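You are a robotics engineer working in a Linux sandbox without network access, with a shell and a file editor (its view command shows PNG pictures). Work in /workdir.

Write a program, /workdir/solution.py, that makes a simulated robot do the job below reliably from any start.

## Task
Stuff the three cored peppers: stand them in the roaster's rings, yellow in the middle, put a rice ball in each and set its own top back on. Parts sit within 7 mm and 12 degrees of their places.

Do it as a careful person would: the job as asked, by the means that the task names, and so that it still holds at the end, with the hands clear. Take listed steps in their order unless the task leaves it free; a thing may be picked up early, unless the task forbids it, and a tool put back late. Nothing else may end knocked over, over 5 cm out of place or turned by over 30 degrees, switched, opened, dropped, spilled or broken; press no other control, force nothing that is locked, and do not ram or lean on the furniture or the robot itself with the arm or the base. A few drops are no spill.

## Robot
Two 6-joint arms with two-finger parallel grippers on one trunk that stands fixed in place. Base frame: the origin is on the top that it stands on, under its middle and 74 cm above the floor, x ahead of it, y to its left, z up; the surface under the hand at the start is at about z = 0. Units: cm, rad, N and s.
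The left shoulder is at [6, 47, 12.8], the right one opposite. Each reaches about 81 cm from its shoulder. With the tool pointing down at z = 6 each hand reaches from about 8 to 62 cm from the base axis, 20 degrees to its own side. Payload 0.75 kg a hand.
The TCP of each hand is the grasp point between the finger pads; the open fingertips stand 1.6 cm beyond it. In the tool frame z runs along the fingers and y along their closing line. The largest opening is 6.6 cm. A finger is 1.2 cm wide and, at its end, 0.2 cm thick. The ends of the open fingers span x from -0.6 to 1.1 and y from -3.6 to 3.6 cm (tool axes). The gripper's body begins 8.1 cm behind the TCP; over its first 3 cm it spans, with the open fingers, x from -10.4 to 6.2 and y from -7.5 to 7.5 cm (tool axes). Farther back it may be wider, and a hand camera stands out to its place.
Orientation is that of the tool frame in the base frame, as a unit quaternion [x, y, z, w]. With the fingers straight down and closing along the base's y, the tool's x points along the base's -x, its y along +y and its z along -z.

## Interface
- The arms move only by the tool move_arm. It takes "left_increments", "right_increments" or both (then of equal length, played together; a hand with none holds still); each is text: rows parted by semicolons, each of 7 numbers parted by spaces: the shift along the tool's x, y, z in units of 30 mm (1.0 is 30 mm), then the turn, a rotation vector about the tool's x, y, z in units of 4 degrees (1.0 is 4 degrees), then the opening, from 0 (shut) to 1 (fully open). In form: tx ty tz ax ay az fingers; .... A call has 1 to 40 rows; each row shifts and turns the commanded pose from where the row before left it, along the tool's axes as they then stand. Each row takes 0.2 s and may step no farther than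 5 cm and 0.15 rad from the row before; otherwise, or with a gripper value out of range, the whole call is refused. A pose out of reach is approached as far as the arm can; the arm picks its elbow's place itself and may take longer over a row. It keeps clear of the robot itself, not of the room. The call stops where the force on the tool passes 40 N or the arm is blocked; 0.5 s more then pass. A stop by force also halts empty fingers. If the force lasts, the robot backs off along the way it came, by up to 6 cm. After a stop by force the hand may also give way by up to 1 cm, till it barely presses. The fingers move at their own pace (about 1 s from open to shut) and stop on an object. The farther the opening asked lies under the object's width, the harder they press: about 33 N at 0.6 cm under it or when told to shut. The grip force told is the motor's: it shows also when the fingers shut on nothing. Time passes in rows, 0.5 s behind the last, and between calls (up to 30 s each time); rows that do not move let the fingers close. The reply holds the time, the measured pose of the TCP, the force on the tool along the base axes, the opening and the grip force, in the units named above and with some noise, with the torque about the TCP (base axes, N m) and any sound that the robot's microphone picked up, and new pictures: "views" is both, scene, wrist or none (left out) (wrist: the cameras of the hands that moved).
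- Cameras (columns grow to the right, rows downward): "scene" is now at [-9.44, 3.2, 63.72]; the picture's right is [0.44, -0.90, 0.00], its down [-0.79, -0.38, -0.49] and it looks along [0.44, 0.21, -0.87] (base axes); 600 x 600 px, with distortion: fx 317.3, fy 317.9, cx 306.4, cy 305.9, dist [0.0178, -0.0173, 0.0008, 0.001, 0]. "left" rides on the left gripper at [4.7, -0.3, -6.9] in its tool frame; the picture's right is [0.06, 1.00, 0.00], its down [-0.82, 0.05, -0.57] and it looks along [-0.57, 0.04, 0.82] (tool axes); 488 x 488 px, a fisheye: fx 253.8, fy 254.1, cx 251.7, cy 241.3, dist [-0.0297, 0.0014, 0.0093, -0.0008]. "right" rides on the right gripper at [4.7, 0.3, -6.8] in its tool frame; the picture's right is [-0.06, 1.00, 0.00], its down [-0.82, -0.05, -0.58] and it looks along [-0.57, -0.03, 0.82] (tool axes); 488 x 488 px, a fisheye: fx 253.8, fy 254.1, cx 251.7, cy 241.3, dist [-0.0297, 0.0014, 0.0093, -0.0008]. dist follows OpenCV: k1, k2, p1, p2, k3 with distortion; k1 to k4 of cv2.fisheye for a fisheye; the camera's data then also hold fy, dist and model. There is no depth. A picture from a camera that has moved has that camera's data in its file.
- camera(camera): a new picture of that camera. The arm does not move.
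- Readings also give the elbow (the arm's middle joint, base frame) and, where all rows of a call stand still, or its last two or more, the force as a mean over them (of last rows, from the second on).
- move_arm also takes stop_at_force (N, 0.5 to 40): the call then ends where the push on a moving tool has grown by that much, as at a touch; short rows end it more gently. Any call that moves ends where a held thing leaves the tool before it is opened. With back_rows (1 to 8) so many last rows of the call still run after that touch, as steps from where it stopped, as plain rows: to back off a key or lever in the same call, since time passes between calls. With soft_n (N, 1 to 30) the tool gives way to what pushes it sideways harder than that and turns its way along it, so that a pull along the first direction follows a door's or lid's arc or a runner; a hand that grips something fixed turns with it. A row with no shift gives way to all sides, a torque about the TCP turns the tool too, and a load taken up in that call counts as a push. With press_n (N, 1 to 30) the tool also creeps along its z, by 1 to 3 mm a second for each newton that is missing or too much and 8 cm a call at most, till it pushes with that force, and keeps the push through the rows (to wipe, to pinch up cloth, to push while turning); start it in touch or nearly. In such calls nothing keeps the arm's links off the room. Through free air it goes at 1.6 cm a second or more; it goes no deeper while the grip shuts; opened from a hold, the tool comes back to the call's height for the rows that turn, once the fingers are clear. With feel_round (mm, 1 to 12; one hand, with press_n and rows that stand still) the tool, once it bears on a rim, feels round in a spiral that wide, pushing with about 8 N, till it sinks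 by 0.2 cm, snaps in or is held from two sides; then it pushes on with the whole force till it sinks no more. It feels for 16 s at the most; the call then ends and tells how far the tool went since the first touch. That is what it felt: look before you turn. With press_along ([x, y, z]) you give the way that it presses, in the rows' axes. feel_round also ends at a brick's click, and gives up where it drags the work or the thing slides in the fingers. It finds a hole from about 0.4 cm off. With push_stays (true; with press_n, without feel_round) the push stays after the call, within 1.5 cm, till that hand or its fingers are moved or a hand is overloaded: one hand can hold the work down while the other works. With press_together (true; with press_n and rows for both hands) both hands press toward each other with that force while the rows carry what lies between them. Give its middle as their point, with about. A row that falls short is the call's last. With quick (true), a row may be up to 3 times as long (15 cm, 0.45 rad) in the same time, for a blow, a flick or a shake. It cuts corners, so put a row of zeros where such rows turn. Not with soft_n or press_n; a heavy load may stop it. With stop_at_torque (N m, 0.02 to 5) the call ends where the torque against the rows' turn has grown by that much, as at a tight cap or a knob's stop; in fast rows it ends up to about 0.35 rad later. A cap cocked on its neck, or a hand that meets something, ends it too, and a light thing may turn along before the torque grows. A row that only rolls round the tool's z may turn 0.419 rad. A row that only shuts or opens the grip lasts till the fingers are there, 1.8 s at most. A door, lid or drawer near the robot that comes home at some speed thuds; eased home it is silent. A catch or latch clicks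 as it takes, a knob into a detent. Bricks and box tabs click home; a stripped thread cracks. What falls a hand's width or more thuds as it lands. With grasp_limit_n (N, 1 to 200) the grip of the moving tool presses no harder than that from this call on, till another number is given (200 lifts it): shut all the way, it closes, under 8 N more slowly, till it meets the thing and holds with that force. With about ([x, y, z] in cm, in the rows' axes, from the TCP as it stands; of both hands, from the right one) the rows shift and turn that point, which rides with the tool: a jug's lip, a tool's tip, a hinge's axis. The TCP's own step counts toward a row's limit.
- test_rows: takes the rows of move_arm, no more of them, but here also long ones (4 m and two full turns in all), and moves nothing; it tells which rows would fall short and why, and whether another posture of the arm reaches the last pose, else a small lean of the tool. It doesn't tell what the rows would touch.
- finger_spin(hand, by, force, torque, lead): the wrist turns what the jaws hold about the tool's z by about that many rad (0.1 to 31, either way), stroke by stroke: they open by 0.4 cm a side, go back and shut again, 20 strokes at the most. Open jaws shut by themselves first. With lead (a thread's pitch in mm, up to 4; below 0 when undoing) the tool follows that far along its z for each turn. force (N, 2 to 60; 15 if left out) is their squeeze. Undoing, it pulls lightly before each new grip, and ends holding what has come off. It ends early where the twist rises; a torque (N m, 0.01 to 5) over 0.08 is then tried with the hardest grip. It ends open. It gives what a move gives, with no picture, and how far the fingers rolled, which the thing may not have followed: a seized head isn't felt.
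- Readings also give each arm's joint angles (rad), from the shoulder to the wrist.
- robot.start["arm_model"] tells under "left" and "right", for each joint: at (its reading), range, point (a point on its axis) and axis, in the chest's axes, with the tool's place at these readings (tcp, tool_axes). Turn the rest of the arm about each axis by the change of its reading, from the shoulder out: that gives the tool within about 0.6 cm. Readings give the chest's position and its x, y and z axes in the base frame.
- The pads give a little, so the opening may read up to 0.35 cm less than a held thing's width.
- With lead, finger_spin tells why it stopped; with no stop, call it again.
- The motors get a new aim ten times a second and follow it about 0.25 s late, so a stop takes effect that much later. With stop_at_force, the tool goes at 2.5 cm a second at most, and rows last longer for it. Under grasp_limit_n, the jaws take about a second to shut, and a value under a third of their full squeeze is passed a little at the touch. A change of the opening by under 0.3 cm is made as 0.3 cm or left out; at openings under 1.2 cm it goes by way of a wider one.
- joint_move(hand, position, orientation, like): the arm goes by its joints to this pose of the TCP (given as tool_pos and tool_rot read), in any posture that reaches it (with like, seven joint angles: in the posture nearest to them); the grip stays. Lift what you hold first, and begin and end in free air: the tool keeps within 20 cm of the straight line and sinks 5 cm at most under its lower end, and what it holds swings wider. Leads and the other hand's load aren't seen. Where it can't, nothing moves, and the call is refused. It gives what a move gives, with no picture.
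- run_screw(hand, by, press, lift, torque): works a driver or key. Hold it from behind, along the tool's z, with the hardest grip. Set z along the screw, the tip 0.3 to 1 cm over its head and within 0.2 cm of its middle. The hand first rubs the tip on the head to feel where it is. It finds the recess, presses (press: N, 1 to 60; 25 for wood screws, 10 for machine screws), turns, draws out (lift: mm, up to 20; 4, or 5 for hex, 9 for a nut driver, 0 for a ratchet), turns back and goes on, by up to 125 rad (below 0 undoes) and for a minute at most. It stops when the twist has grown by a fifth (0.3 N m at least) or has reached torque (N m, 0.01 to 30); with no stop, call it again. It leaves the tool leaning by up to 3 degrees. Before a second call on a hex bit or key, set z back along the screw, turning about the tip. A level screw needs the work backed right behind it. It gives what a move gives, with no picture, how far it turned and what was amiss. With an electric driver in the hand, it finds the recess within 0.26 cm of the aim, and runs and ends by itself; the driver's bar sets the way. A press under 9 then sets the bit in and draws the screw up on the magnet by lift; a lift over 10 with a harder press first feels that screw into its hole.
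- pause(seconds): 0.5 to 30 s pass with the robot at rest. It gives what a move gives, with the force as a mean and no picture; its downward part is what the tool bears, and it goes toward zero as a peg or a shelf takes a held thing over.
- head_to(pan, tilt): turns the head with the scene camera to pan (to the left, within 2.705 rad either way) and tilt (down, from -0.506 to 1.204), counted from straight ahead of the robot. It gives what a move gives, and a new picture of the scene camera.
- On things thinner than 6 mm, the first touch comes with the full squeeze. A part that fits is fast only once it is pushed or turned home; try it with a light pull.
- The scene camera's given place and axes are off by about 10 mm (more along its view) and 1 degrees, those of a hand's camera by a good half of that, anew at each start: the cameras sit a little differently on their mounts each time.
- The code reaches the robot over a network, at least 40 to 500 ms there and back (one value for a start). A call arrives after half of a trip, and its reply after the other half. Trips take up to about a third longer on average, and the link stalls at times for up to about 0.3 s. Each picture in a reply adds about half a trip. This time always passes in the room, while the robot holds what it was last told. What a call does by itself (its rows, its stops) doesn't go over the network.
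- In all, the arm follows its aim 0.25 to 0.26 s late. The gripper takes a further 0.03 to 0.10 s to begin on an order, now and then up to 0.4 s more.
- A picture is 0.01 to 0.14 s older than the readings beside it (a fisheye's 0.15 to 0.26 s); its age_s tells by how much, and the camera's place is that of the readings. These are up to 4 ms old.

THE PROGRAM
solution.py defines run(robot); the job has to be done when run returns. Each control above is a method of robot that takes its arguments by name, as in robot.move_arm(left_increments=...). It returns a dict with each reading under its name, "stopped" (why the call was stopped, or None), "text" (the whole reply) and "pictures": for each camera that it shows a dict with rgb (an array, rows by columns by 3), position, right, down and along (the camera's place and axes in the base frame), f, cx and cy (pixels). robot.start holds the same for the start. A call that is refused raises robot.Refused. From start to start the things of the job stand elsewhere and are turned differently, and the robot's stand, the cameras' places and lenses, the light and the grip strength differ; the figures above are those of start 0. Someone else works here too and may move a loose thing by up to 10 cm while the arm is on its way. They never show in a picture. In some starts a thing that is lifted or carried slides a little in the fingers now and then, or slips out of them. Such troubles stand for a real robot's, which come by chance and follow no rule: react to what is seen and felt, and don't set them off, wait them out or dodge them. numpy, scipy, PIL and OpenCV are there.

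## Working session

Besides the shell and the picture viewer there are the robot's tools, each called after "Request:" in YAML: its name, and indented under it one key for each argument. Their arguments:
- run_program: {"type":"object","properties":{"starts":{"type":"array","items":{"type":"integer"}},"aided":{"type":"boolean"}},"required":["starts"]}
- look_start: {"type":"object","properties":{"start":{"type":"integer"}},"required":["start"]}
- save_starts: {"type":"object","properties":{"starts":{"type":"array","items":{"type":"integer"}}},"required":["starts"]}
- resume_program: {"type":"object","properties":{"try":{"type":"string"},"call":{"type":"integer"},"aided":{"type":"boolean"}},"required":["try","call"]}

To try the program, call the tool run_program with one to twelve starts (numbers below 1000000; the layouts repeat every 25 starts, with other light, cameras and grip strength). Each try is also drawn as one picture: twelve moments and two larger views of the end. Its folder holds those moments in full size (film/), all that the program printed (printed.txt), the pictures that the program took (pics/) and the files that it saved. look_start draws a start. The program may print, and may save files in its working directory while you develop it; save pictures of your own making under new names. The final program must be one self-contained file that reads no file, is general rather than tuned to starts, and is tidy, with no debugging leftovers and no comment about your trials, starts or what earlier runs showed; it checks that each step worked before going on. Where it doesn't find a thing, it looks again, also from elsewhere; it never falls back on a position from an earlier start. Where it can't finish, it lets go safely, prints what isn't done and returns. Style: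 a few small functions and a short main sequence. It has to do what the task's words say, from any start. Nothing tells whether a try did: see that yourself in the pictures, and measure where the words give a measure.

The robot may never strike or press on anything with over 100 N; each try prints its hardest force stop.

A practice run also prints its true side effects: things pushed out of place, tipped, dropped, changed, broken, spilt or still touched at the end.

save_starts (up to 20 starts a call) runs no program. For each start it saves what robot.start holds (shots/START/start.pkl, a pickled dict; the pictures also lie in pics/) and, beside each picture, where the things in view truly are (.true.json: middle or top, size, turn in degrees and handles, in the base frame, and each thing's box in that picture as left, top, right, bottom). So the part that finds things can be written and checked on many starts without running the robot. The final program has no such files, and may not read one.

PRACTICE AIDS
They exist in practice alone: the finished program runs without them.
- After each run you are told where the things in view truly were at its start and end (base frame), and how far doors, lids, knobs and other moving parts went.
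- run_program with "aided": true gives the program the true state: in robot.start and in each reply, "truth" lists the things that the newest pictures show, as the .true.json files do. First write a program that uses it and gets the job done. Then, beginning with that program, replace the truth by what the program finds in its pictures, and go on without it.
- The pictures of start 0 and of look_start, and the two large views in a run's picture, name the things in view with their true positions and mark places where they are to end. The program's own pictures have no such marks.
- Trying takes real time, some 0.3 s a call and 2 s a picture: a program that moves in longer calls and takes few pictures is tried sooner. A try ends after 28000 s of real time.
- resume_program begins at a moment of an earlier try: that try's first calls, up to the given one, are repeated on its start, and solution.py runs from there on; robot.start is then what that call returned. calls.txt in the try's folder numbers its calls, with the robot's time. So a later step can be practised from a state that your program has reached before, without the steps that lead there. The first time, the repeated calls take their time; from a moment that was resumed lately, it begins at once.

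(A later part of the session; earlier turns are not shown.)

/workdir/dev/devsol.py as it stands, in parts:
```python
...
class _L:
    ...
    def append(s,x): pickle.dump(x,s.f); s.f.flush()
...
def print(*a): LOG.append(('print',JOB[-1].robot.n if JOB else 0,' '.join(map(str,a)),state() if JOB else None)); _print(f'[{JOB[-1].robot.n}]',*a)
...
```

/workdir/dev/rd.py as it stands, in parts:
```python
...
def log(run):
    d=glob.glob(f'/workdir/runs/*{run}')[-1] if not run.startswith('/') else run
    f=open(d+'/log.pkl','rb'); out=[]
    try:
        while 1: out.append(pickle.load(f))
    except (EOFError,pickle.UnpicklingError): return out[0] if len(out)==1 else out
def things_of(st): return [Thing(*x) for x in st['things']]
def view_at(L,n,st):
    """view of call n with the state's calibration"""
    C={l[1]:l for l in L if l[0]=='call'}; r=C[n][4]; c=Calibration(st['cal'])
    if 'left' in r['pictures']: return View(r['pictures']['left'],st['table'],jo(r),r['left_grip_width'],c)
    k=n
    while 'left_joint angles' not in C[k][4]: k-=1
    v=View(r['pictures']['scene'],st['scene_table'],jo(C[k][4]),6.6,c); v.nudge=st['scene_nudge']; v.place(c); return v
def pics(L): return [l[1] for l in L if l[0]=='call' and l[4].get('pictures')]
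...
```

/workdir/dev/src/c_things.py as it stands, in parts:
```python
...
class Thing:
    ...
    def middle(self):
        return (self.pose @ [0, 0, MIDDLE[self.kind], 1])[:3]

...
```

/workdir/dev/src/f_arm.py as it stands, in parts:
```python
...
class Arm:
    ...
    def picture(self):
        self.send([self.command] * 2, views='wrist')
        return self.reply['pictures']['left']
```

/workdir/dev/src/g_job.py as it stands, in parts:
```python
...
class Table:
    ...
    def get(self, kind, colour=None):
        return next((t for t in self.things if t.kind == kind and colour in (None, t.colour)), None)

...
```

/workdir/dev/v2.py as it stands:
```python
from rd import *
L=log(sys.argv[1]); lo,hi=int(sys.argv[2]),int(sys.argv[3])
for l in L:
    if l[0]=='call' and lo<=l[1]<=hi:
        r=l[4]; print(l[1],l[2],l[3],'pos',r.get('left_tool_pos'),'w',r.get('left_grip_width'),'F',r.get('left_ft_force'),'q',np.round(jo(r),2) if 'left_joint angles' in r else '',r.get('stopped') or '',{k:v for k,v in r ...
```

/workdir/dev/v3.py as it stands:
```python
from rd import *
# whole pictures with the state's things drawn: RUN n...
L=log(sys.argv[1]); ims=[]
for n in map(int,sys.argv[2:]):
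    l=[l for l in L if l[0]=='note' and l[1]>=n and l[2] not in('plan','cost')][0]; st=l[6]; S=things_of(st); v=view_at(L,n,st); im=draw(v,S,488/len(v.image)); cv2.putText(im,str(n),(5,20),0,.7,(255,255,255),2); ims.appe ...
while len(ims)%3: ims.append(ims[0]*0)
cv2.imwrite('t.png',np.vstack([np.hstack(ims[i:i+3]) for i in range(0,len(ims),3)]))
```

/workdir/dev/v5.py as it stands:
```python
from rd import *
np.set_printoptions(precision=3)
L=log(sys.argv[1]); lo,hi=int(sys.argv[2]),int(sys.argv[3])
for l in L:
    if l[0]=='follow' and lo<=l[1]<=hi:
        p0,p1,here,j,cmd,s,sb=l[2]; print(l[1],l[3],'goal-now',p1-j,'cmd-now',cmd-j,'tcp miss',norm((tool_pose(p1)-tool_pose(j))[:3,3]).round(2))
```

Request:
run_program:
  starts: [49,26,27,28,29,31,32,33,35,38]
  aided: true

```text
start 49: the program ran to its end; ended at 871 s after 350 calls; force stops 0; side effects: none; picture: runs/019_start49/film.png
truly, at the start (base frame, cm): pepper roaster middle [31.5, 15.8, 1.6], turned -89.0 degrees; cored red pepper middle [14.4, 27.2, 2.8], turned -179.0 degrees; rice ball middle [19.3, -7.7, 2.3], turned -112.0 degrees; red pepper top middle [25.0, 52.9, 3.0], turned 158.0 degrees; cored yellow pepper middle [1.7, 28.9, 2.8], turned 43.0 degrees; rice ball middle [26.2, -9.4, 2.3], turned -42.0 degrees; yellow pepper top middle [36.8, 50.7, 3.0], turned 0.0 degrees; cored green pepper middle [43.0, 22.8, 2.8], turned 113.0 degrees; rice ball middle [32.3, -12.9, 2.3], turned 28.0 degrees; green pepper top middle [38.4, 39.2, 3.0], turned -159.0 degrees; oblong plate middle [26.0, -9.8, 0.6], turned -112.0 degrees; bamboo chopping board middle [36.8, 46.1, 0.5], turned -90.0 degrees; green pepper wedge middle [32.4, -25.6, 2.3], turned 110.0 degrees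; red pepper wedge middle [25.0, -25.8, 2.3], turned -110.0 degrees; leaflet middle [58.2, 13.9, 13.3], turned -90.0 degrees; yellow pepper wedge middle [39.9, -25.8, 2.3], turned -65.0 degrees
truly, at the end (base frame, cm): pepper roaster middle [31.5, 15.8, 1.6], turned -89.0 degrees; cored red pepper middle [31.3, 24.1, 3.2], turned -180.0 degrees; red pepper top middle [31.3, 24.0, 7.9], turned 179.0 degrees; cored yellow pepper middle [31.3, 16.0, 3.2], turned 89.0 degrees; yellow pepper top middle [31.2, 16.0, 7.9], turned -6.0 degrees; cored green pepper middle [31.7, 7.9, 3.2], turned 91.0 degrees; green pepper top middle [31.5, 7.7, 7.9], turned -175.0 degrees; orange pepper wedge middle [32.2, -33.6, 2.3], turned 70.0 degrees; bamboo chopping board middle [36.8, 46.1, 0.5], turned -90.0 degrees; green pepper wedge middle [24.7, -33.4, 2.3], turned -75.0 degrees; green pepper wedge middle [40.1, -33.2, 2.3], turned -120.0 degrees; freezer caddy middle [30.8, -52.1, 1.1], turned -90.0 degrees; leaflet middle [58.2, 13.9, 13.3], turned -90.0 degrees; small white chopping board middle [32.3, -29.6, 0.5], turned -90.0 degrees; green pepper wedge middle [32.4, -25.6, 2.3], turned 110.0 degrees; red pepper wedge middle [25.0, -25.8, 2.3], turned -110.0 degrees
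[27] JOLT yellow pepper 3
[32] Looking again: the yellow pepper is not where it was
[169] JOLT roaster 7
[172] Looking again: the roaster is not where it was
[195] JOLT rice ball 3
[199] Looking again: the rice ball is not where it was
[350] Done.
t=871 calls=350 cpu=40 mem=203

start 26: the program ran to its end; ended at 1733 s after 619 calls; force stops 0; side effects: none; picture: runs/019_start26/film.png
truly, at the start (base frame, cm): pepper roaster middle [27.5, 16.9, 1.6], turned 158.0 degrees; cored red pepper middle [20.0, 45.7, 3.8], turned 119.0 degrees; rice ball middle [18.7, -12.0, 2.3], turned -82.0 degrees; red pepper top middle [53.5, 43.6, 2.0], turned -149.0 degrees; cored yellow pepper middle [13.7, 33.0, 2.7], turned 89.0 degrees; rice ball middle [25.5, -10.0, 2.3], turned -12.0 degrees; yellow pepper top middle [39.1, 35.5, 3.0], turned 16.0 degrees; cored green pepper middle [27.4, 56.2, 2.8], turned 112.0 degrees; rice ball middle [32.5, -10.0, 2.3], turned 58.0 degrees; green pepper top middle [37.1, 52.8, 2.6], turned 62.0 degrees; leaflet middle [58.2, -52.1, 13.3], turned -90.0 degrees; bamboo chopping board middle [32.8, 42.1, 0.5], turned -90.0 degrees; green pepper wedge middle [40.1, -33.2, 2.3], turned -120.0 degrees; freezer caddy middle [30.8, -52.1, 1.1], turned -90.0 degrees; orange pepper wedge middle [32.3, -33.6, 2.3], turned 70.0 degrees; green pepper wedge middle [24.8, -33.4, 2.3], turned -75.0 degrees
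truly, at the end (base frame, cm): pepper roaster middle [27.5, 16.9, 1.6], turned 158.0 degrees; cored red pepper middle [35.4, 13.9, 3.2], turned 66.0 degrees; red pepper top middle [35.0, 13.8, 7.9], turned 156.0 degrees; cored yellow pepper middle [27.6, 16.8, 3.2], turned -112.0 degrees; yellow pepper top middle [27.8, 16.9, 7.9], turned 72.0 degrees; cored green pepper middle [19.9, 19.9, 3.2], turned 70.0 degrees; green pepper top middle [20.0, 19.7, 7.9], turned -16.0 degrees; bamboo chopping board middle [32.8, 42.1, 0.5], turned -90.0 degrees; orange pepper wedge middle [32.3, -33.6, 2.3], turned 70.0 degrees; green pepper wedge middle [24.8, -33.4, 2.3], turned -75.0 degrees; green pepper wedge middle [40.1, -33.2, 2.3], turned -120.0 degrees; freezer caddy middle [30.8, -52.1, 1.1], turned -90.0 degrees; small white chopping board middle [32.3, -29.6, 0.5], turned -90.0 degrees; green pepper wedge middle [32.4, -25.6, 2.3], turned 110.0 degrees; red pepper wedge middle [25.0, -25.8, 2.3], turned -110.0 degrees; yellow pepper wedge middle [39.9, -25.8, 2.3], turned -65.0 degrees
[58] JOLT red pepper 7
[62] Looking again: the red pepper is not where it was
[179] Looking again: the rice ball is not held
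[276] Looking again: a ball is not found
[312] Looking again: a ball is not found
[347] Looking again: a ball is not found
[382] Looking again: a ball is not found
[417] Looking again: a ball is not found
[473] JOLT roaster 5
[475] Looking again: the roaster is not where it was
[500] JOLT red top 9
[505] Looking again: the red top is not where it was
[619] Done.
t=1733 calls=619 cpu=78 mem=226

start 27: the program ran to its end; ended at 784 s after 300 calls; force stops 0; side effects: none; picture: runs/019_start27/film.png
truly, at the start (base frame, cm): pepper roaster middle [27.4, 17.5, 1.6], turned 178.0 degrees; cored red pepper middle [42.8, 35.7, 3.8], turned 85.0 degrees; rice ball middle [18.3, 1.0, 2.3], turned -120.0 degrees; red pepper top middle [52.4, 52.3, 2.0], turned 178.0 degrees; cored yellow pepper middle [20.9, 34.7, 3.8], turned -126.0 degrees; rice ball middle [24.9, -1.7, 2.3], turned -50.0 degrees; yellow pepper top middle [3.1, 32.4, 2.0], turned 118.0 degrees; cored green pepper middle [31.0, 55.6, 2.8], turned 33.0 degrees; rice ball middle [30.4, -6.1, 2.3], turned 20.0 degrees; green pepper top middle [60.4, 43.3, 2.0], turned 87.0 degrees; leaflet middle [58.2, -52.1, 13.3], turned -90.0 degrees; freezer caddy middle [30.8, -52.1, 1.1], turned -90.0 degrees; green pepper wedge middle [40.1, -33.2, 2.3], turned -120.0 degrees; orange pepper wedge middle [32.3, -33.6, 2.3], turned 70.0 degrees; green pepper wedge middle [24.8, -33.4, 2.3], turned -75.0 degrees; small white chopping board middle [32.3, -29.6, 0.5], turned -90.0 degrees
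truly, at the end (base frame, cm): pepper roaster middle [27.4, 17.5, 1.6], turned 178.0 degrees; cored red pepper middle [35.5, 17.0, 3.2], turned 86.0 degrees; red pepper top middle [35.3, 16.9, 7.9], turned 172.0 degrees; cored yellow pepper middle [27.4, 17.7, 3.2], turned 178.0 degrees; yellow pepper top middle [27.3, 17.8, 7.9], turned -180.0 degrees; cored green pepper middle [19.1, 17.9, 3.2], turned -2.0 degrees; green pepper top middle [19.2, 17.9, 7.9], turned -3.0 degrees; bamboo chopping board middle [32.8, 42.1, 0.5], turned -90.0 degrees; orange pepper wedge middle [32.3, -33.6, 2.3], turned 70.0 degrees; green pepper wedge middle [24.8, -33.4, 2.3], turned -75.0 degrees; green pepper wedge middle [40.1, -33.2, 2.3], turned -120.0 degrees; freezer caddy middle [30.8, -52.1, 1.1], turned -90.0 degrees; leaflet middle [58.2, 13.9, 13.3], turned -90.0 degrees; small white chopping board middle [32.3, -29.6, 0.5], turned -90.0 degrees; green pepper wedge middle [32.4, -25.6, 2.3], turned 110.0 degrees; red pepper wedge middle [25.0, -25.8, 2.3], turned -110.0 degrees
[231] JOLT roaster 5
[234] Looking again: the roaster is not where it was
[300] Done.
t=784 calls=300 cpu=37 mem=206

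start 28: the program ran to its end; ended at 1047 s after 378 calls; force stops 0; side effects: none; picture: runs/019_start28/film.png
truly, at the start (base frame, cm): pepper roaster middle [22.2, 15.5, 1.6], turned -168.0 degrees; cored red pepper middle [43.4, 27.7, 2.8], turned 131.0 degrees; rice ball middle [25.5, -1.5, 2.3], turned -96.0 degrees; red pepper top middle [53.5, 47.0, 2.5], turned -118.0 degrees; cored yellow pepper middle [21.7, 32.6, 2.8], turned -105.0 degrees; rice ball middle [32.6, -1.2, 2.3], turned -26.0 degrees; yellow pepper top middle [22.7, 46.6, 2.6], turned -5.0 degrees; cored green pepper middle [15.6, 58.3, 2.8], turned -155.0 degrees; rice ball middle [39.5, -2.9, 2.3], turned 44.0 degrees; green pepper top middle [29.7, 36.9, 2.7], turned 92.0 degrees; freezer caddy middle [35.8, -47.1, 1.1], turned -90.0 degrees; bamboo chopping board middle [37.8, 47.1, 0.5], turned -90.0 degrees; leaflet middle [63.2, -47.1, 13.3], turned -90.0 degrees; orange pepper wedge middle [37.3, -28.6, 2.3], turned 70.0 degrees; mixed pepper tub middle [43.3, -65.6, 2.7], turned -90.0 degrees; green pepper wedge middle [45.1, -28.2, 2.3], turned -120.0 degrees
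truly, at the end (base frame, cm): pepper roaster middle [22.2, 15.5, 1.6], turned -168.0 degrees; cored red pepper middle [14.1, 13.6, 3.2], turned 101.0 degrees; red pepper top middle [14.0, 13.6, 7.9], turned -168.0 degrees; cored yellow pepper middle [22.3, 15.8, 3.2], turned -168.0 degrees; yellow pepper top middle [22.3, 15.8, 7.9], turned 11.0 degrees; cored green pepper middle [30.0, 16.9, 3.2], turned 104.0 degrees; green pepper top middle [30.1, 16.9, 7.9], turned 101.0 degrees; freezer caddy middle [35.8, -47.1, 1.1], turned -90.0 degrees; bamboo chopping board middle [37.8, 47.1, 0.5], turned -90.0 degrees; green pepper wedge middle [29.8, -28.4, 2.3], turned -75.0 degrees; orange pepper wedge middle [37.3, -28.6, 2.3], turned 70.0 degrees; leaflet middle [62.9, 17.8, 13.3], turned -90.0 degrees; green pepper wedge middle [45.1, -28.2, 2.3], turned -120.0 degrees; small white chopping board middle [37.3, -24.6, 0.5], turned -90.0 degrees; red pepper wedge middle [30.0, -20.8, 2.3], turned -110.0 degrees; green pepper wedge middle [37.4, -20.6, 2.3], turned 110.0 degrees
[44] JOLT roaster 3
[46] Looking again: the roaster is not where it was
[70] JOLT red pepper 5
[74] Looking again: the red pepper is not where it was
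[90] Looking again: the green pepper is not where it was
[101] JOLT red pepper 3
[105] Looking again: the red pepper is not where it was
[378] Done.
t=1047 calls=378 cpu=49 mem=202

start 29: the program ran to its end; ended at 947 s after 331 calls; force stops 0; side effects: none; picture: runs/019_start29/film.png
truly, at the start (base frame, cm): pepper roaster middle [32.8, 17.5, 1.6], turned -90.0 degrees; cored red pepper middle [44.5, 55.3, 2.8], turned 1.0 degrees; rice ball middle [27.2, -4.3, 2.3], turned -89.0 degrees; red pepper top middle [12.9, 15.4, 2.0], turned 147.0 degrees; cored yellow pepper middle [21.0, 49.1, 3.8], turned 96.0 degrees; rice ball middle [34.2, -3.2, 2.3], turned -19.0 degrees; yellow pepper top middle [6.1, 32.7, 2.0], turned 173.0 degrees; cored green pepper middle [36.6, 44.4, 3.8], turned -71.0 degrees; rice ball middle [41.2, -4.1, 2.3], turned 51.0 degrees; green pepper top middle [52.8, 41.8, 2.0], turned -67.0 degrees; leaflet middle [58.2, -52.1, 13.3], turned -90.0 degrees; freezer caddy middle [30.8, -52.1, 1.1], turned -90.0 degrees; green pepper wedge middle [40.1, -33.2, 2.3], turned -120.0 degrees; orange pepper wedge middle [32.3, -33.6, 2.3], turned 70.0 degrees; green pepper wedge middle [24.8, -33.4, 2.3], turned -75.0 degrees; small white chopping board middle [32.3, -29.6, 0.5], turned -90.0 degrees
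truly, at the end (base frame, cm): pepper roaster middle [32.8, 17.5, 1.6], turned -90.0 degrees; cored red pepper middle [32.8, 26.1, 3.2], turned 1.0 degrees; red pepper top middle [32.7, 26.1, 7.9], turned -180.0 degrees; cored yellow pepper middle [32.8, 17.9, 3.2], turned 1.0 degrees; yellow pepper top middle [32.8, 17.9, 7.9], turned -88.0 degrees; cored green pepper middle [33.1, 9.5, 3.2], turned -88.0 degrees; green pepper top middle [33.1, 9.3, 7.9], turned -86.0 degrees; bamboo chopping board middle [32.8, 42.1, 0.5], turned -90.0 degrees; orange pepper wedge middle [32.3, -33.6, 2.3], turned 70.0 degrees; green pepper wedge middle [24.8, -33.4, 2.3], turned -75.0 degrees; green pepper wedge middle [40.1, -33.2, 2.3], turned -120.0 degrees; freezer caddy middle [30.8, -52.1, 1.1], turned -90.0 degrees; small white chopping board middle [32.3, -29.6, 0.5], turned -90.0 degrees; green pepper wedge middle [32.4, -25.6, 2.3], turned 110.0 degrees; red pepper wedge middle [25.0, -25.8, 2.3], turned -110.0 degrees; yellow pepper wedge middle [39.9, -25.8, 2.3], turned -65.0 degrees
[160] JOLT roaster 7
[162] Looking again: the roaster is not where it was
[185] JOLT rice ball 9
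[189] Looking again: the rice ball is not where it was
[200] JOLT rice ball 4
[204] Looking again: the rice ball is not where it was
[331] Done.
t=946 calls=331 cpu=43 mem=206

start 31: the program ran to its end; ended at 938 s after 347 calls; force stops 0; side effects: none; picture: runs/019_start31/film.png
truly, at the start (base frame, cm): pepper roaster middle [34.7, 10.9, 1.6], turned -170.0 degrees; cored red pepper middle [56.5, 43.4, 2.7], turned -69.0 degrees; rice ball middle [17.2, -8.9, 2.3], turned -78.0 degrees; red pepper top middle [42.0, 24.5, 2.0], turned 126.0 degrees; cored yellow pepper middle [31.9, 40.6, 3.8], turned 171.0 degrees; rice ball middle [23.8, -6.5, 2.3], turned -8.0 degrees; yellow pepper top middle [12.9, 19.5, 2.0], turned -93.0 degrees; cored green pepper middle [31.2, 24.4, 2.8], turned 146.0 degrees; rice ball middle [30.9, -6.0, 2.3], turned 62.0 degrees; green pepper top middle [38.0, 54.5, 2.5], turned -135.0 degrees; oblong plate middle [24.0, -6.9, 0.6], turned -78.0 degrees; red pepper wedge middle [30.0, -25.8, 2.3], turned -110.0 degrees; green pepper wedge middle [37.4, -25.6, 2.3], turned 110.0 degrees; bamboo chopping board middle [36.6, 42.7, 0.5], turned -89.0 degrees; leaflet middle [60.6, 8.8, 13.3], turned -90.0 degrees; yellow pepper wedge middle [44.9, -25.8, 2.3], turned -65.0 degrees
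truly, at the end (base frame, cm): pepper roaster middle [34.7, 10.9, 1.6], turned -170.0 degrees; cored red pepper middle [26.6, 9.4, 3.2], turned 5.0 degrees; red pepper top middle [26.6, 9.3, 7.9], turned 97.0 degrees; cored yellow pepper middle [34.6, 11.2, 3.2], turned 101.0 degrees; yellow pepper top middle [34.6, 11.1, 7.9], turned -78.0 degrees; cored green pepper middle [43.0, 12.3, 3.2], turned 99.0 degrees; green pepper top middle [43.2, 12.3, 7.9], turned 99.0 degrees; bamboo chopping board middle [36.6, 42.7, 0.5], turned -89.0 degrees; green pepper wedge middle [29.7, -33.4, 2.3], turned -75.0 degrees; orange pepper wedge middle [37.2, -33.6, 2.3], turned 70.0 degrees; freezer caddy middle [35.8, -52.1, 1.1], turned -90.0 degrees; green pepper wedge middle [45.1, -33.2, 2.3], turned -120.0 degrees; red pepper wedge middle [30.0, -25.8, 2.3], turned -110.0 degrees; small white chopping board middle [37.3, -29.6, 0.5], turned -90.0 degrees; green pepper wedge middle [37.4, -25.6, 2.3], turned 110.0 degrees; yellow pepper wedge middle [44.9, -25.8, 2.3], turned -65.0 degrees
[71] JOLT yellow pepper 4
[76] Looking again: the yellow pepper is not where it was
[204] JOLT rice ball 5
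[208] Looking again: the rice ball is not where it was
[347] Done.
t=938 calls=347 cpu=49 mem=205

start 32: the program ran to its end; ended at 1568 s after 613 calls; force stops 0; side effects: none; picture: runs/019_start32/film.png
truly, at the start (base frame, cm): pepper roaster middle [32.4, 19.6, 1.6], turned -157.0 degrees; cored red pepper middle [24.4, 44.0, 3.8], turned -58.0 degrees; rice ball middle [28.2, -1.4, 2.3], turned -87.0 degrees; red pepper top middle [46.8, 59.3, 2.0], turned -75.0 degrees; cored yellow pepper middle [11.0, 29.0, 2.8], turned -52.0 degrees; rice ball middle [35.2, -0.1, 2.3], turned -17.0 degrees; yellow pepper top middle [35.0, 48.9, 3.0], turned 0.0 degrees; cored green pepper middle [24.9, 58.7, 2.8], turned -102.0 degrees; rice ball middle [42.2, -0.7, 2.3], turned 53.0 degrees; green pepper top middle [55.7, 45.0, 2.0], turned -129.0 degrees; freezer caddy middle [35.8, -47.1, 1.1], turned -90.0 degrees; bamboo chopping board middle [35.0, 44.3, 0.5], turned -90.0 degrees; leaflet middle [63.2, -47.1, 13.3], turned -90.0 degrees; orange pepper wedge middle [37.3, -28.6, 2.3], turned 70.0 degrees; mixed pepper tub middle [43.3, -65.6, 2.7], turned -90.0 degrees; green pepper wedge middle [45.1, -28.2, 2.3], turned -120.0 degrees
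truly, at the end (base frame, cm): pepper roaster middle [32.4, 19.6, 1.6], turned -157.0 degrees; cored red pepper middle [39.9, 22.6, 3.2], turned -68.0 degrees; red pepper top middle [39.8, 22.6, 7.9], turned -68.0 degrees; cored yellow pepper middle [32.8, 19.8, 3.2], turned -74.0 degrees; yellow pepper top middle [32.8, 19.8, 7.9], turned -73.0 degrees; cored green pepper middle [24.5, 16.4, 3.2], turned 20.0 degrees; green pepper top middle [24.5, 16.3, 7.9], turned 94.0 degrees; bamboo chopping board middle [35.0, 44.3, 0.5], turned -90.0 degrees; freezer caddy middle [35.8, -47.1, 1.1], turned -90.0 degrees; green pepper wedge middle [29.8, -28.4, 2.3], turned -75.0 degrees; orange pepper wedge middle [37.3, -28.6, 2.3], turned 70.0 degrees; leaflet middle [61.7, 15.0, 13.3], turned -90.0 degrees; green pepper wedge middle [45.1, -28.2, 2.3], turned -120.0 degrees; small white chopping board middle [37.3, -24.6, 0.5], turned -90.0 degrees; red pepper wedge middle [30.0, -20.8, 2.3], turned -110.0 degrees; green pepper wedge middle [37.4, -20.6, 2.3], turned 110.0 degrees
[92] JOLT roaster 7
[95] Looking again: the roaster is not where it was
[119] Looking again: the roaster is not where it was
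[152] Looking again: the yellow pepper is not where it was
[217] JOLT rice ball 6
[221] Looking again: the rice ball is not where it was
[246] JOLT roaster 4
[248] Looking again: the roaster is not where it was
[613] Done.
t=1568 calls=613 cpu=55 mem=202

start 33: the program ran to its end; ended at 956 s after 389 calls; force stops 0; side effects: none; picture: runs/019_start33/film.png
truly, at the start (base frame, cm): pepper roaster middle [32.7, 29.3, 1.6], turned 0.0 degrees; cored red pepper middle [59.8, 50.5, 2.8], turned -96.0 degrees; rice ball middle [30.7, -3.1, 2.3], turned -97.0 degrees; red pepper top middle [32.6, 17.6, 2.0], turned -2.0 degrees; cored yellow pepper middle [42.5, 13.4, 2.8], turned 44.0 degrees; rice ball middle [37.8, -2.9, 2.3], turned -27.0 degrees; yellow pepper top middle [22.0, 45.8, 3.0], turned 158.0 degrees; cored green pepper middle [39.5, 59.9, 3.0], turned 21.0 degrees; rice ball middle [44.6, -4.8, 2.3], turned 43.0 degrees; green pepper top middle [45.0, 51.9, 3.0], turned 82.0 degrees; freezer caddy middle [35.8, -47.1, 1.1], turned -90.0 degrees; leaflet middle [63.2, -47.1, 13.3], turned -90.0 degrees; orange pepper wedge middle [37.3, -28.6, 2.3], turned 70.0 degrees; mixed pepper tub middle [43.3, -65.6, 2.7], turned -90.0 degrees; green pepper wedge middle [45.1, -28.2, 2.3], turned -120.0 degrees; bamboo chopping board middle [35.6, 48.6, 0.5], turned -98.0 degrees
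truly, at the end (base frame, cm): pepper roaster middle [32.7, 29.3, 1.6], turned 0.0 degrees; cored red pepper middle [41.0, 29.4, 3.2], turned 178.0 degrees; red pepper top middle [40.8, 29.4, 7.9], turned -4.0 degrees; cored yellow pepper middle [32.5, 29.3, 3.2], turned 88.0 degrees; yellow pepper top middle [32.5, 29.4, 7.9], turned 87.0 degrees; cored green pepper middle [24.4, 29.7, 3.2], turned -1.0 degrees; green pepper top middle [24.4, 29.6, 7.9], turned -3.0 degrees; freezer caddy middle [35.8, -47.1, 1.1], turned -90.0 degrees; leaflet middle [62.6, 20.0, 13.3], turned -91.0 degrees; green pepper wedge middle [29.8, -28.4, 2.3], turned -75.0 degrees; bamboo chopping board middle [35.6, 48.6, 0.5], turned -98.0 degrees; orange pepper wedge middle [37.3, -28.6, 2.3], turned 70.0 degrees; green pepper wedge middle [45.1, -28.2, 2.3], turned -120.0 degrees; small white chopping board middle [37.3, -24.6, 0.5], turned -90.0 degrees; red pepper wedge middle [30.0, -20.8, 2.3], turned -110.0 degrees; green pepper wedge middle [37.4, -20.6, 2.3], turned 110.0 degrees
[27] JOLT yellow pepper 5
[31] Looking again: the yellow pepper is not where it was
[173] JOLT rice ball 7
[177] Looking again: the rice ball is not where it was
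[273] JOLT red top 4
[278] Looking again: the red top is not where it was
[302] Looking again: the arm stopped: stopped in row 8 (left hand): the held thing left the tool; the commanded pose is now the measured one
[389] Done.
t=956 calls=389 cpu=45 mem=205

start 35: the program ran to its end; ended at 957 s after 338 calls; force stops 0; side effects: none; picture: runs/019_start35/film.png
truly, at the start (base frame, cm): pepper roaster middle [39.2, 19.6, 1.6], turned -96.0 degrees; cored red pepper middle [40.7, 41.2, 3.8], turned 120.0 degrees; rice ball middle [26.3, -8.1, 2.3], turned -79.0 degrees; red pepper top middle [29.5, 51.8, 3.0], turned -90.0 degrees; cored yellow pepper middle [21.6, 25.8, 2.8], turned 150.0 degrees; rice ball middle [33.0, -5.8, 2.3], turned -9.0 degrees; yellow pepper top middle [38.3, 51.9, 3.0], turned 0.0 degrees; cored green pepper middle [18.2, 55.1, 2.8], turned 29.0 degrees; rice ball middle [40.0, -5.4, 2.3], turned 61.0 degrees; green pepper top middle [64.6, 47.5, 2.0], turned -128.0 degrees; freezer caddy middle [35.8, -47.1, 1.1], turned -90.0 degrees; leaflet middle [63.2, -47.1, 13.3], turned -90.0 degrees; orange pepper wedge middle [37.3, -28.6, 2.3], turned 70.0 degrees; mixed pepper tub middle [43.3, -65.6, 2.7], turned -90.0 degrees; green pepper wedge middle [45.1, -28.2, 2.3], turned -120.0 degrees; green pepper tub middle [29.8, -65.6, 2.7], turned -90.0 degrees
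truly, at the end (base frame, cm): pepper roaster middle [39.2, 19.6, 1.6], turned -96.0 degrees; cored red pepper middle [38.0, 11.6, 3.2], turned 85.0 degrees; red pepper top middle [37.9, 11.5, 7.9], turned 175.0 degrees; cored yellow pepper middle [38.8, 19.6, 3.2], turned 173.0 degrees; yellow pepper top middle [38.7, 19.7, 7.9], turned -14.0 degrees; cored green pepper middle [40.1, 27.7, 3.2], turned -11.0 degrees; green pepper top middle [40.1, 27.7, 7.9], turned 83.0 degrees; freezer caddy middle [35.8, -47.1, 1.1], turned -90.0 degrees; bamboo chopping board middle [38.3, 47.3, 0.5], turned -90.0 degrees; green pepper wedge middle [29.8, -28.4, 2.3], turned -75.0 degrees; orange pepper wedge middle [37.3, -28.6, 2.3], turned 70.0 degrees; leaflet middle [63.2, 18.9, 13.3], turned -90.0 degrees; green pepper wedge middle [45.1, -28.2, 2.3], turned -120.0 degrees; small white chopping board middle [37.3, -24.6, 0.5], turned -90.0 degrees; red pepper wedge middle [30.0, -20.8, 2.3], turned -110.0 degrees; green pepper wedge middle [37.4, -20.6, 2.3], turned 110.0 degrees
[54] JOLT red pepper 5
[59] Looking again: the red pepper is not where it was
[110] JOLT roaster 6
[112] Looking again: the roaster is not where it was
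[170] JOLT rice ball 4
[175] Looking again: the rice ball is not where it was
[338] Done.
t=957 calls=338 cpu=35 mem=205

start 38: the program ran to its end; ended at 2488 s after 751 calls; force stops 0; side effects: none; picture: runs/019_start38/film.png
truly, at the start (base frame, cm): pepper roaster middle [31.2, 16.2, 1.6], turned -89.0 degrees; cored red pepper middle [51.5, 44.8, 2.8], turned -97.0 degrees; rice ball middle [14.3, -10.7, 2.3], turned -77.0 degrees; red pepper top middle [18.1, 33.6, 2.7], turned 87.0 degrees; cored yellow pepper middle [10.9, 17.3, 2.8], turned 153.0 degrees; rice ball middle [20.8, -8.1, 2.3], turned -7.0 degrees; yellow pepper top middle [33.8, 37.9, 3.0], turned 179.0 degrees; cored green pepper middle [25.9, 56.8, 2.8], turned 133.0 degrees; rice ball middle [27.9, -7.4, 2.3], turned 63.0 degrees; green pepper top middle [43.1, 25.5, 2.0], turned 39.0 degrees; leaflet middle [58.2, -52.1, 13.3], turned -90.0 degrees; freezer caddy middle [30.8, -52.1, 1.1], turned -90.0 degrees; green pepper wedge middle [40.1, -33.2, 2.3], turned -120.0 degrees; orange pepper wedge middle [32.3, -33.6, 2.3], turned 70.0 degrees; green pepper wedge middle [24.8, -33.4, 2.3], turned -75.0 degrees; small white chopping board middle [32.3, -29.6, 0.5], turned -90.0 degrees
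truly, at the end (base frame, cm): pepper roaster middle [31.2, 16.2, 1.6], turned -89.0 degrees; cored red pepper middle [31.1, 8.0, 3.2], turned 179.0 degrees; red pepper top middle [31.2, 8.1, 7.9], turned -179.0 degrees; cored yellow pepper middle [31.3, 16.5, 3.2], turned -179.0 degrees; yellow pepper top middle [31.2, 16.5, 7.9], turned -180.0 degrees; cored green pepper middle [31.4, 24.4, 3.2], turned 90.0 degrees; green pepper top middle [31.3, 24.4, 7.9], turned 1.0 degrees; bamboo chopping board middle [32.8, 42.1, 0.5], turned -90.0 degrees; orange pepper wedge middle [32.3, -33.6, 2.3], turned 70.0 degrees; green pepper wedge middle [24.8, -33.4, 2.3], turned -75.0 degrees; green pepper wedge middle [40.1, -33.2, 2.3], turned -120.0 degrees; leaflet middle [58.2, 13.9, 13.3], turned -90.0 degrees; freezer caddy middle [30.8, -52.1, 1.1], turned -90.0 degrees; small white chopping board middle [32.3, -29.6, 0.5], turned -90.0 degrees; green pepper wedge middle [32.4, -25.6, 2.3], turned 110.0 degrees; red pepper wedge middle [25.0, -25.8, 2.3], turned -110.0 degrees
[77] JOLT red pepper 8
[82] Looking again: the red pepper is not where it was
[104] JOLT roaster 8
[107] Looking again: the roaster is not where it was
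[130] JOLT red pepper 4
[135] Looking again: the red pepper is not where it was
[350] Looking again: a pepper is not found
[398] Looking again: a pepper is not found
[435] Looking again: no way to take the yellow top
[479] Looking again: a pepper is not found
[521] Looking again: a pepper is not found
[563] Looking again: a pepper is not found
[605] Looking again: a pepper is not found
[647] Looking again: a pepper is not found
[695] Looking again: a pepper is not found
[747] Looking again: a pepper is not found
[751] Not done: yellow pepper: not in its ring; yellow pepper: no rice ball; yellow pepper: top not on
t=2488 calls=751 cpu=357 mem=229
```

```bash
cd /workdir/dev
python rd.py 019_start38 250 480 | sed 's/ h[0-9]*([^)]*)//g' | cut -c1-600; echo; python rd.py 019_start32 80 620 | sed 's/ h[0-9]*([^)]*)//g' | cut -c1-330
```

```text
 W251(64,0.32) PUT253[ 0.3  0.6 -1.7]/0.6 in[0.8 0.8]
[261] t=679 yellow top cost 0.3#1 tilt 5: t264t(1.3/0 0.89) t267t(1.2/1 0.85) W274(67,0.49) t274p(0.7/0 0.87) W276(67,0.43) W279(62,0.42) PUT280[ 0.1  1.3 -0.9]/0.4 t288t(1.4/2 0.69)
[290] t=753 red top cost 1.1#1 tilt 16: t293t(0.9/1 0.90) t296t(0.5/0 0.87) W301(66,0.44) t301p(2.0/2 0.55) PUT306[ 0.1  0.7 -0.9]/0.3 t314t(1.4/1 0.79)
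[316] t=829 green top cost 0.3#1 tilt 7: t319t(1.2/1 0.87) t323t(0.5/1 0.79) W330(66,0.50) t330p(0.8/0 0.82) W332(61,0.48) W335(64,0.46) PUT336[-0.4  0.9 -1.4]/0.5 t344t(1.7/2 0.68) c350r(1.3/1 0.62) c350t(0.3/0 0.32) c350t(1.6/3 0.39) c350t(0.4/0 0.72) c350t(0.3/0 0.80) in[] in[] in[] c350p(0.1/0 0.19) c350p(0.4/8 0.22) in[] in[]
[350] Looking again: a pepper is not found c360r(0.3/0 0.38) c360r(0.3/0 0.39) c360t(0.5/0 0.73) c360t(0.2/0 0.66) in[] in[] in[] in[] c386r(0.7/0 0.43) c386t(0.5/0 0.76) c386t(0.4/0 0.72) in[] in[] in[] in[] in[] in[] in[] in[]
[398] Looking again: a pepper is not found c409r(0.3/0 0.46) c409t(0.3/0 0.77) c409t(0.4/0 0.67) c409t(0.3/0 0.53) in[] in[] in[] in[] c434r(0.3/0 0.49) c434t(0.4/0 0.75) c434t(0.3/0 0.69) c434t(0.2/0 0.52) in[] in[] in[] in[] in[] in[]
[435] Looking again: no way to take the yellow top c446r(0.1/0 0.50) c446t(0.4/0 0.78) c446t(0.2/0 0.70) c446t(0.2/0 0.29) c446t(1.4/2 0.41) in[] in[] in[0. 0.] c446p(0.1/0 0.18) c446p(2.4/11 0.21) in[] in[] c472r(0.1/0 0.45) c472t(0.4/0 0.78) c472t(0.4/0 0.69) in[] in[] in[] in[] in[] in[]
[479] Looking again: a pepper is not found


[80] t=229 green pepper cost 0.0#0 tilt 10: t83p(1.6/1 0.79) t88p(0.8/1 0.72) W92(85,0.50)
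[92] JOLT roaster 7 W95(69,0.03)
[95] Looking again: the roaster is not where it was c105b(0.1/0 0.69) in[] in[] in[] c105p(0.0/0 0.00) c105p(0.0/0 0.00) c105p(0.0/0 0.00) c105p(0.0/0 0.00) in[] in[] in[] in[] in[0. 0.] in[0.] W119(105,0.04)
[119] Looking again: the roaster is not where it was c128r(0.8/0 0.03) c128r(9.8/2 0.07) c128t(0.0/0 0.00) c128t(0.0/0 0.00) c128b(0.1/0 0.78) c128b(0.0/0 0.76) c128b(0.1/0 0.72) in[] in[] in[] in[] in[] in[] in[] in[] in[] t137r(0.9/0 0.73) PUT142[-1.   1.4 -0.2]/0.9 t148p(3.4/3 0.79)
[150] t=449 yellow pepper cost 3.0#1 tilt 1: t152p(7.2/4 0.16)
[152] Looking again: the yellow pepper is not where it was c163r(0.2/0 0.50) c163b(0.1/0 0.67) c163t(0.4/0 0.78) in[0. 0.] in[] in[] c163p(0.3/0 0.68) c163p(0.5/0 0.09) c163p(3.2/5 0.10) c163p(0.6/0 0.75) in[0. 0.] in[0. 0.] in[0. 0. 0.]
[165] t=492 rice ball cost 3.0#1 tilt 0: t168b(0.4/0 0.82) t173b(0.5/0 0.78) t178p(1.1/1 0.80) W183(62,0.46) PUT185[ 0.7 -1.   1. ]/0.9 in[0.7 0.7]
[193] t=551 rice ball cost 2.8#1 tilt 0: t196b(0.5/0 0.84) t201b(0.5/0 0.82) t206p(0.2/1 0.88) PUT211[ 0.7  0.1 -1.4]/0.6 in[0.8 0.6]
[217] JOLT rice ball 6
[219] t=608 rice ball cost 4.3#1 tilt 20: t221b(4.0/0 0.26)
[221] Looking again: the rice ball is not where it was c232r(1.0/0 0.49) c232b(0.0/0 0.06) c232b(1.0/0 0.06) in[] in[0.5] in[] c232p(0.2/0 0.30) c232p(7.0/10 0.71) c232p(0.8/0 0.71) c232p(0.4/0 0.74) in[] in[0.5] in[]
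[234] t=644 rice ball cost 3.7#1 tilt 10: t237b(1.8/0 0.82) t242b(1.0/0 0.67)
[246] JOLT roaster 4 W248(97,0.14)
[248] Looking again: the roaster is not where it was c256r(2.6/2 0.09) c256r(7.7/0 0.10) in[0. 0.] in[0.8] in[0.8 0.7] c256p(3.9/1 0.50) c256p(1.0/1 0.72) c256p(1.3/0 0.74) in[0. 0.] in[0.8] in[0.8 0.7] t258p(5.8/10 0.72) PUT264[ 1.  -0.4 -0.9]/1.0 in[0.6 0.5]
[272] t=739 red top cost 2.0#1 tilt 16: t275t(1.5/1 0.85) t278t(0.8/0 0.83) t284p(3.0/0 0.87) PUT290[-0.2  0.6 -1.5]/1.3 t298t(1.5/1 0.73)
[300] t=807 green top cost 0.6#1 tilt 2: t303t(1.5/0 0.89) t307t(0.5/1 0.86) t313p(0.9/0 0.89) PUT318[-0.3 -0.4 -1.8]/1.2 t326t(1.7/14 0.70)
[328] t=881 green top cost 0.2#1 tilt 2: t330t(0.3/1 0.80) t339p(0.6/0 0.83) PUT344[-0.2  0.4 -1.6]/1.7 t352t(1.6/20 0.72)
[354] t=940 green top cost 0.2#1 tilt 2: t356t(0.4/1 0.80) t365p(0.1/1 0.87) PUT371[ 0.8  0.1 -1.3]/0.4 t379t(2.1/14 0.72)
[381] t=1000 yellow top cost 0.3#1 tilt 2: t384t(1.3/0 0.88) t388t(1.0/1 0.85) t395p(1.7/1 0.63) PUT400[ 0.3  0.1 -0.6]/0.5 t408t(1.2/1 0.72)
[410] t=1075 green top cost 0.2#1 tilt 2: t412t(0.1/2 0.80) t420p(0.5/1 0.87) PUT426[-0.7 -0.1 -0.1]/0.7 t434t(1.4/14 0.71)
[436] t=1139 green top cost 0.2#1 tilt 2: t438t(0.6/1 0.80) t449p(0.3/1 0.86) PUT455[-0.6  0.4 -0.6]/1.1 t463t(3.4/14 0.64)
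[465] t=1207 green top cost 0.2#1 tilt 2: t468t(0.7/2 0.79) t476p(0.1/0 0.87) PUT482[-0.9 -0.7 -0.5]/0.4 t490t(1.3/14 0.69)
[492] t=1270 green top cost 0.2#1 tilt 2: t495t(0.6/2 0.80) t508p(0.4/0 0.87) PUT513[-0.4 -1.  -0.6]/1.7 t521t(2.0/12 0.74)
[523] t=1335 green top cost 0.2#1 tilt 2: t525t(0.7/0 0.77) t534p(0.5/1 0.88) PUT540[-0.5  0.4 -0.2]/0.2 t548t(2.2/12 0.64)
[550] t=1401 green top cost 0.2#1 tilt 2: t552t(0.5/2 0.76) t561p(0.7/1 0.86) PUT566[-0.1  0.8 -1.2]/1.4 t574t(1.7/13 0.73)
[576] t=1462 green top cost 0.2#1 tilt 2: t578t(0.2/0 0.83) t588p(0.8/0 0.78) PUT594[ 0.2 -0.9 -1.1]/0.3 t602t(1.8/7 0.68) c609r(1.0/0 0.60) c609t(0.1/0 0.72) c609t(0.3/0 0.68) c609t(0.6/0 0.76) in[] in[] in[] in[] in[] in[]
[613] Done.[324 MB]
```

```bash
cd /workdir/dev; python rd.py 019_start26 160 470 | cut -c1-260; python v2.py 019_start26 174 181 | cut -c1-150; python rd.py 019_start28 74 101 | cut -c1-300
```

```text
 t163p(3.3/2 0.70)
[165] t=494 rice ball cost 7.1#1 tilt 20: t168b(7.7/0 0.73) t174b(4.2/0 0.69)
[179] Looking again: the rice ball is not held c192t(0.3/0 0.72) c192t(1.5/0 0.13) c192t(7.4/2 0.82) c192t(0.4/0 0.74) in[] in[] in[] in[] in[] in[] c217r(5.3/0 0.54) c217t(0.3/0 0.83) c217t(0.0/0 0.84) c217t(0.2/0 0.79) c217b(0.1/0 0.78) c217b(0.1/0 0.68) in[
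[219] t=658 rice ball cost 3.5#1 tilt 10: t221b(1.0/0 0.82) t229b(0.9/0 0.81) h232(1.5/0 0.66) h234(0.3/0 0.73) W234(98,0.48) t234p(0.7/1 0.71) h236(1.4/0 0.66) h238(0.3/0 0.69) PUT239[ 0.   0.  -0.1]/0.7 in[0.6 0.5]
[247] t=718 rice ball cost 3.6#1 tilt 10: t249b(0.2/0 0.78) t257b(0.6/0 0.79) h261(0.7/0 0.72) h263(0.4/0 0.72) t263p(1.0/1 0.78) h265(1.1/0 0.75) h269(0.3/0 0.75) PUT270[ 0.2 -0.7 -1.6]/0.6 in[0.7 0.4]
[276] Looking again: a ball is not found c286r(0.3/0 0.54) c286t(0.5/0 0.78) in[0. 0.] in[0.] in[0.6 0.7] c286p(0.9/0 0.70) c286p(0.6/0 0.53) c286p(0.6/0 0.75) in[0. 0.] in[0.] in[0.6 0.7] c312r(0.3/0 0.58) c312t(0.3/0 0.83) c312t(0.2/0 0.85) c312t(0.3/0 0.81)
[312] Looking again: a ball is not found c322r(0.3/0 0.39) c322r(0.4/0 0.39) in[0. 0.] in[] in[0.5 0.5 0.6] c322p(0.5/1 0.73) c322p(0.1/0 0.55) c322p(0.5/1 0.67) in[0. 0.] in[] in[0.5 0.5 0.6] c347r(0.4/0 0.52) c347t(0.2/0 0.85) c347t(0.1/0 0.85) c347t(0.1/0 0
[347] Looking again: a ball is not found c357r(0.2/0 0.39) c357r(0.3/0 0.39) in[0. 0.] in[] in[0.5 0.6 0.6] c357p(0.7/1 0.70) c357p(0.1/0 0.56) c357p(0.5/0 0.68) in[0. 0.] in[] in[0.5 0.6 0.6] c382r(0.4/0 0.52) c382t(0.0/0 0.85) c382t(0.0/0 0.85) c382t(0.1/0 0
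[382] Looking again: a ball is not found c392r(0.2/0 0.41) c392r(0.3/0 0.41) in[0. 0.] in[] in[0.5 0.6 0.5] c392p(1.0/1 0.73) c392p(0.1/0 0.53) c392p(1.0/1 0.68) in[0. 0.] in[] in[0.5 0.6 0.5] c417r(0.1/0 0.51) c417t(0.1/0 0.86) c417t(0.1/0 0.85) c417t(0.1/0 0
[417] Looking again: a ball is not found c427r(0.3/0 0.45) in[0. 0.] in[] in[0.5 0.4 0.7] c427p(0.8/1 0.74) c427p(0.1/0 0.54) c427p(0.8/1 0.68) in[0. 0.] in[] in[0.5 0.4 0.7] in[0. 0.] in[] in[0.5 0.4 0.7]
[435] t=1268 rice ball cost 3.9#1 tilt 20: t437b(0.7/0 0.84) t440b(0.8/0 0.78) h443(0.6/0 0.73) h445(0.6/0 0.66) t445p(1.9/1 0.62) h447(1.6/0 0.70) W447(60,0.37) h450(0.3/0 0.72) W450(54,0.39) PUT452[-0.3 -0.1  0.9]/0.9 in[0.6 0.7]
[460] t=1327 yellow top cost 0.2#1 tilt 3: t463t(0.8/1 0.89) t468t(1.0/3 0.80)
174 move_arm {'views': 'wrist'} pos [52.18, 43.92, 3.26] w 4.78 F [-3.1, -0.6, 1.0] q [ 0.09  0.31  1.9  -0.08  0.55  0.18]  
175 move_arm {} pos [51.82, 44.12, 3.13] w 4.78 F [-2.9, 0.3, 2.2] q [ 0.09  0.31  1.9  -0.09  0.58  0.21]  
176 move_arm {} pos [51.76, 43.92, 3.11] w 4.78 F [-3.6, 0.6, -0.1] q [ 0.09  0.31  1.9  -0.08  0.58  0.18]  
177 move_arm {'grasp_limit_n': 4} pos [51.98, 44.01, 3.29] w 1.16 F [-1.6, 0.0, 6.7] q [ 0.08  0.31  1.89 -0.08  0.58  0.18]  
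178 move_arm {} pos [51.7, 44.14, 7.25] w 0.0 F [0.2, -1.1, -3.2] q [ 0.08  0.23  1.85 -0.07  0.71  0.18]  
179 move_arm {'views': 'wrist'} pos [51.72, 44.14, 7.29] w 0.0 F [1.3, -0.5, -3.6] q [ 0.08  0.23  1.85 -0.07  0.71  0.18]  
180 move_arm {} pos [51.78, 44.13, 7.35] w 0.0 F [0.5, 0.2, -3.3] q [ 0.08  0.23  1.85 -0.07  0.71  0.18]  
181 move_arm {} pos [51.78, 44.19, 7.5] w 2.0 F [-0.1, 0.1, -2.6] q [ 0.09  0.23  1.84 -0.08  0.71  0.18]  
 t74p(2.8/11 0.05)
[74] Looking again: the red pepper is not where it was c85r(0.7/0 0.74) c85t(0.3/0 0.87) c85t(0.5/0 0.89) in[] in[0. 0.] in[] c85p(0.1/0 0.88) c85p(0.1/0 0.01) c85p(9.2/4 0.04) in[] in[] in[0. 0.]
[87] t=285 green pepper cost 8.4#1 tilt 23: t90p(1.5/13 0.04)
[90] Looking again: the green pepper is not where it was c101t(0.6/0 0.84) c101t(0.4/0 0.79) in[] in[0. 0.] in[] c101p(0.0/0 0.00) c101p(7.5/8 0.02) c101p(0.3/0 0.57) in[] in[] in[0. 0.]
[101] JOLT red pepper 3
```

```bash
cd /workdir/dev; cat > v9.py <<'E'
from rd import *
# beliefs at calls, and changes of the truth
L=log(sys.argv[1])
for n in map(int,sys.argv[2:]):
    l=[l for l in L if l[0]=='note' and l[1]>=n][0]; print(l[1],'; '.join(f'{t.name} {t.middle.round(1)}' for t in things_of(l[6])))
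last={}
for l in L:
    if l[0]=='call':
        for t in l[4].get('truth',[]):
            if 'cored' in t['name'] or 'top' in t['name'] or 'roaster' in t['name']:
                c=np.array(t['centre']); k=t['name']
                if k in last and norm(c-last[k][0])>1 and c[2]<4 and last[k][0][2]<4 and l[4].get('left_grip_width',6.6)>6: print('moved',k,last[k],'->',c,l[1])
                last[k]=(c,l[1])
E
python v9.py 019_start26 20 56 75 165 192 217 286 ; python v9.py 019_start28 87 103;  python -c "
from rd import *
L=log('019_start26'); print([n for n in pics(L) if n<220])"
```

```text
27 
58 roaster [26.3 16.5  1.5]; yellow pepper [26.5 16.4  3.3]; red pepper [19.2 45.5  4.2]; green pepper [26.8 55.9  3. ]; yellow top [38.3 35.   1.8]; red top [52.8 42.9  0.8]; green top [36.5 52.   1.4]
97 roaster [26.4 16.6  1.5]; yellow pepper [26.5 16.4  3.3]; green pepper [26.9 55.9  3. ]; yellow top [38.3 35.   1.8]; red top [52.8 42.9  0.8]; green top [36.5 52.   1.4]; rice ball [50.8 42.6  2. ]; red pepper [19.3 45.5  4.2]
165 roaster [26.9 16.3  1.5]; yellow pepper [26.5 16.4  3.3]; green pepper [19.  19.5  3.4]; yellow top [38.3 35.   1.8]; red top [52.8 43.   0.8]; green top [36.5 52.1  1.4]; rice ball [51.3 43.   2. ]; red pepper [34.3 13.5  3.4]; rice ball [ 24.  -10.3   2.1]; rice ball [ 17.3 -12.2   2.1]
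192 roaster [26.9 16.3  1.5]; yellow pepper [26.5 16.4  3.3]; green pepper [19.  19.5  3.4]; yellow top [38.3 35.   1.8]; red top [52.8 43.   0.8]; green top [36.5 52.1  1.4]; red pepper [34.3 13.5  3.4]; rice ball [ 24.  -10.3   2.1]; rice ball [ 17.3 -12.2   2.1]
217 roaster [26.4 16.6  1.5]; yellow pepper [26.5 16.4  3.3]; green pepper [19.  19.5  3.4]; yellow top [38.3 35.   1.8]; red top [53.1 43.6  0.9]; green top [36.4 52.1  1.4]; red pepper [34.3 13.5  3.4]; rice ball [ 24.  -10.3   2.1]; rice ball [ 17.3 -12.2   2.1]
286 roaster [26.4 16.6  1.5]; yellow pepper [26.5 16.4  3.3]; green pepper [19.  19.5  3.4]; yellow top [38.3 35.   1.8]; red top [53.1 43.6  0.9]; green top [36.5 52.1  1.4]; red pepper [34.3 13.5  3.5]
87 roaster [22.1 15.4  1.5]; yellow pepper [22.1 15.7  3.4]; yellow top [23.  46.5  1.4]; red top [53.1 46.8  1.3]; green top [29.6 37.2  1.5]; rice ball [32.5 -1.3  2.1]; rice ball [25.5 -1.6  2.1]; rice ball [39.4 -3.   2. ]; green pepper [15.5 58.1  2.9]; red pepper [43.4 27.6  2.9]
103 roaster [22.1 15.4  1.5]; yellow pepper [22.1 15.7  3.4]; yellow top [22.9 46.4  1.4]; red top [53.1 46.8  1.3]; green top [29.6 37.2  1.5]; rice ball [32.5 -1.3  2.1]; rice ball [25.5 -1.6  2.1]; rice ball [39.4 -3.   2. ]; red pepper [44.8 30.2  2.9]; green pepper [23.5 60.7  2.9]
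moved cored green pepper (array([15.6, 58.3,  2.8]), 32) -> [19.8 59.6  2.8] 33
moved cored green pepper (array([19.8, 59.6,  2.8]), 33) -> [23.7 60.9  2.8] 34
[4, 6, 8, 10, 12, 14, 16, 18, 20, 22, 24, 26, 27, 32, 38, 42, 45, 47, 50, 56, 58, 62, 67, 69, 71, 72, 74, 76, 78, 80, 82, 84, 86, 88, 90, 92, 94, 96, 97, 99, 101, 104, 109, 114, 119, 122, 124, 127, 132, 134, 138, 144, 148, 151, 153, 155, 161, 163, 168, 174, 179, 185, 188, 191, 192, 194, 196, 198, 200, 202, 204, 206, 208, 210, 212, 214, 216, 217]
```

```bash
cd /workdir/dev; cat > x1.py <<'E'
from rd import *
# pictures with rice mask: RUN n...
L=log(sys.argv[1]); ims=[]; st=[l for l in L if l[0]=='note' and l[2]=='plan'][0][6]
for n in map(int,sys.argv[2:]):
    v=view_at(L,n,st); im=cv2.convertScaleAbs(v.picture['rgb'][...,::-1],alpha=1.2); cs,_=cv2.findContours((v.rice>128).astype(np.uint8),cv2.RETR_LIST,cv2.CHAIN_APPROX_NONE); cv2.drawContours(im,cs,-1,(255,0,255),1)
    im=cv2.resize(im,(488,488)); cv2.putText(im,str(n),(5,20),0,.7,(255,255,255),2); ims.append(im)
while len(ims)%3: ims.append(ims[0]*0)
cv2.imwrite('t.png',np.vstack([np.hstack(ims[i:i+3]) for i in range(0,len(ims),3)]))
E
python x1.py 019_start26 16 18 20 26 27 168
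```

```text
[301 MB]
```

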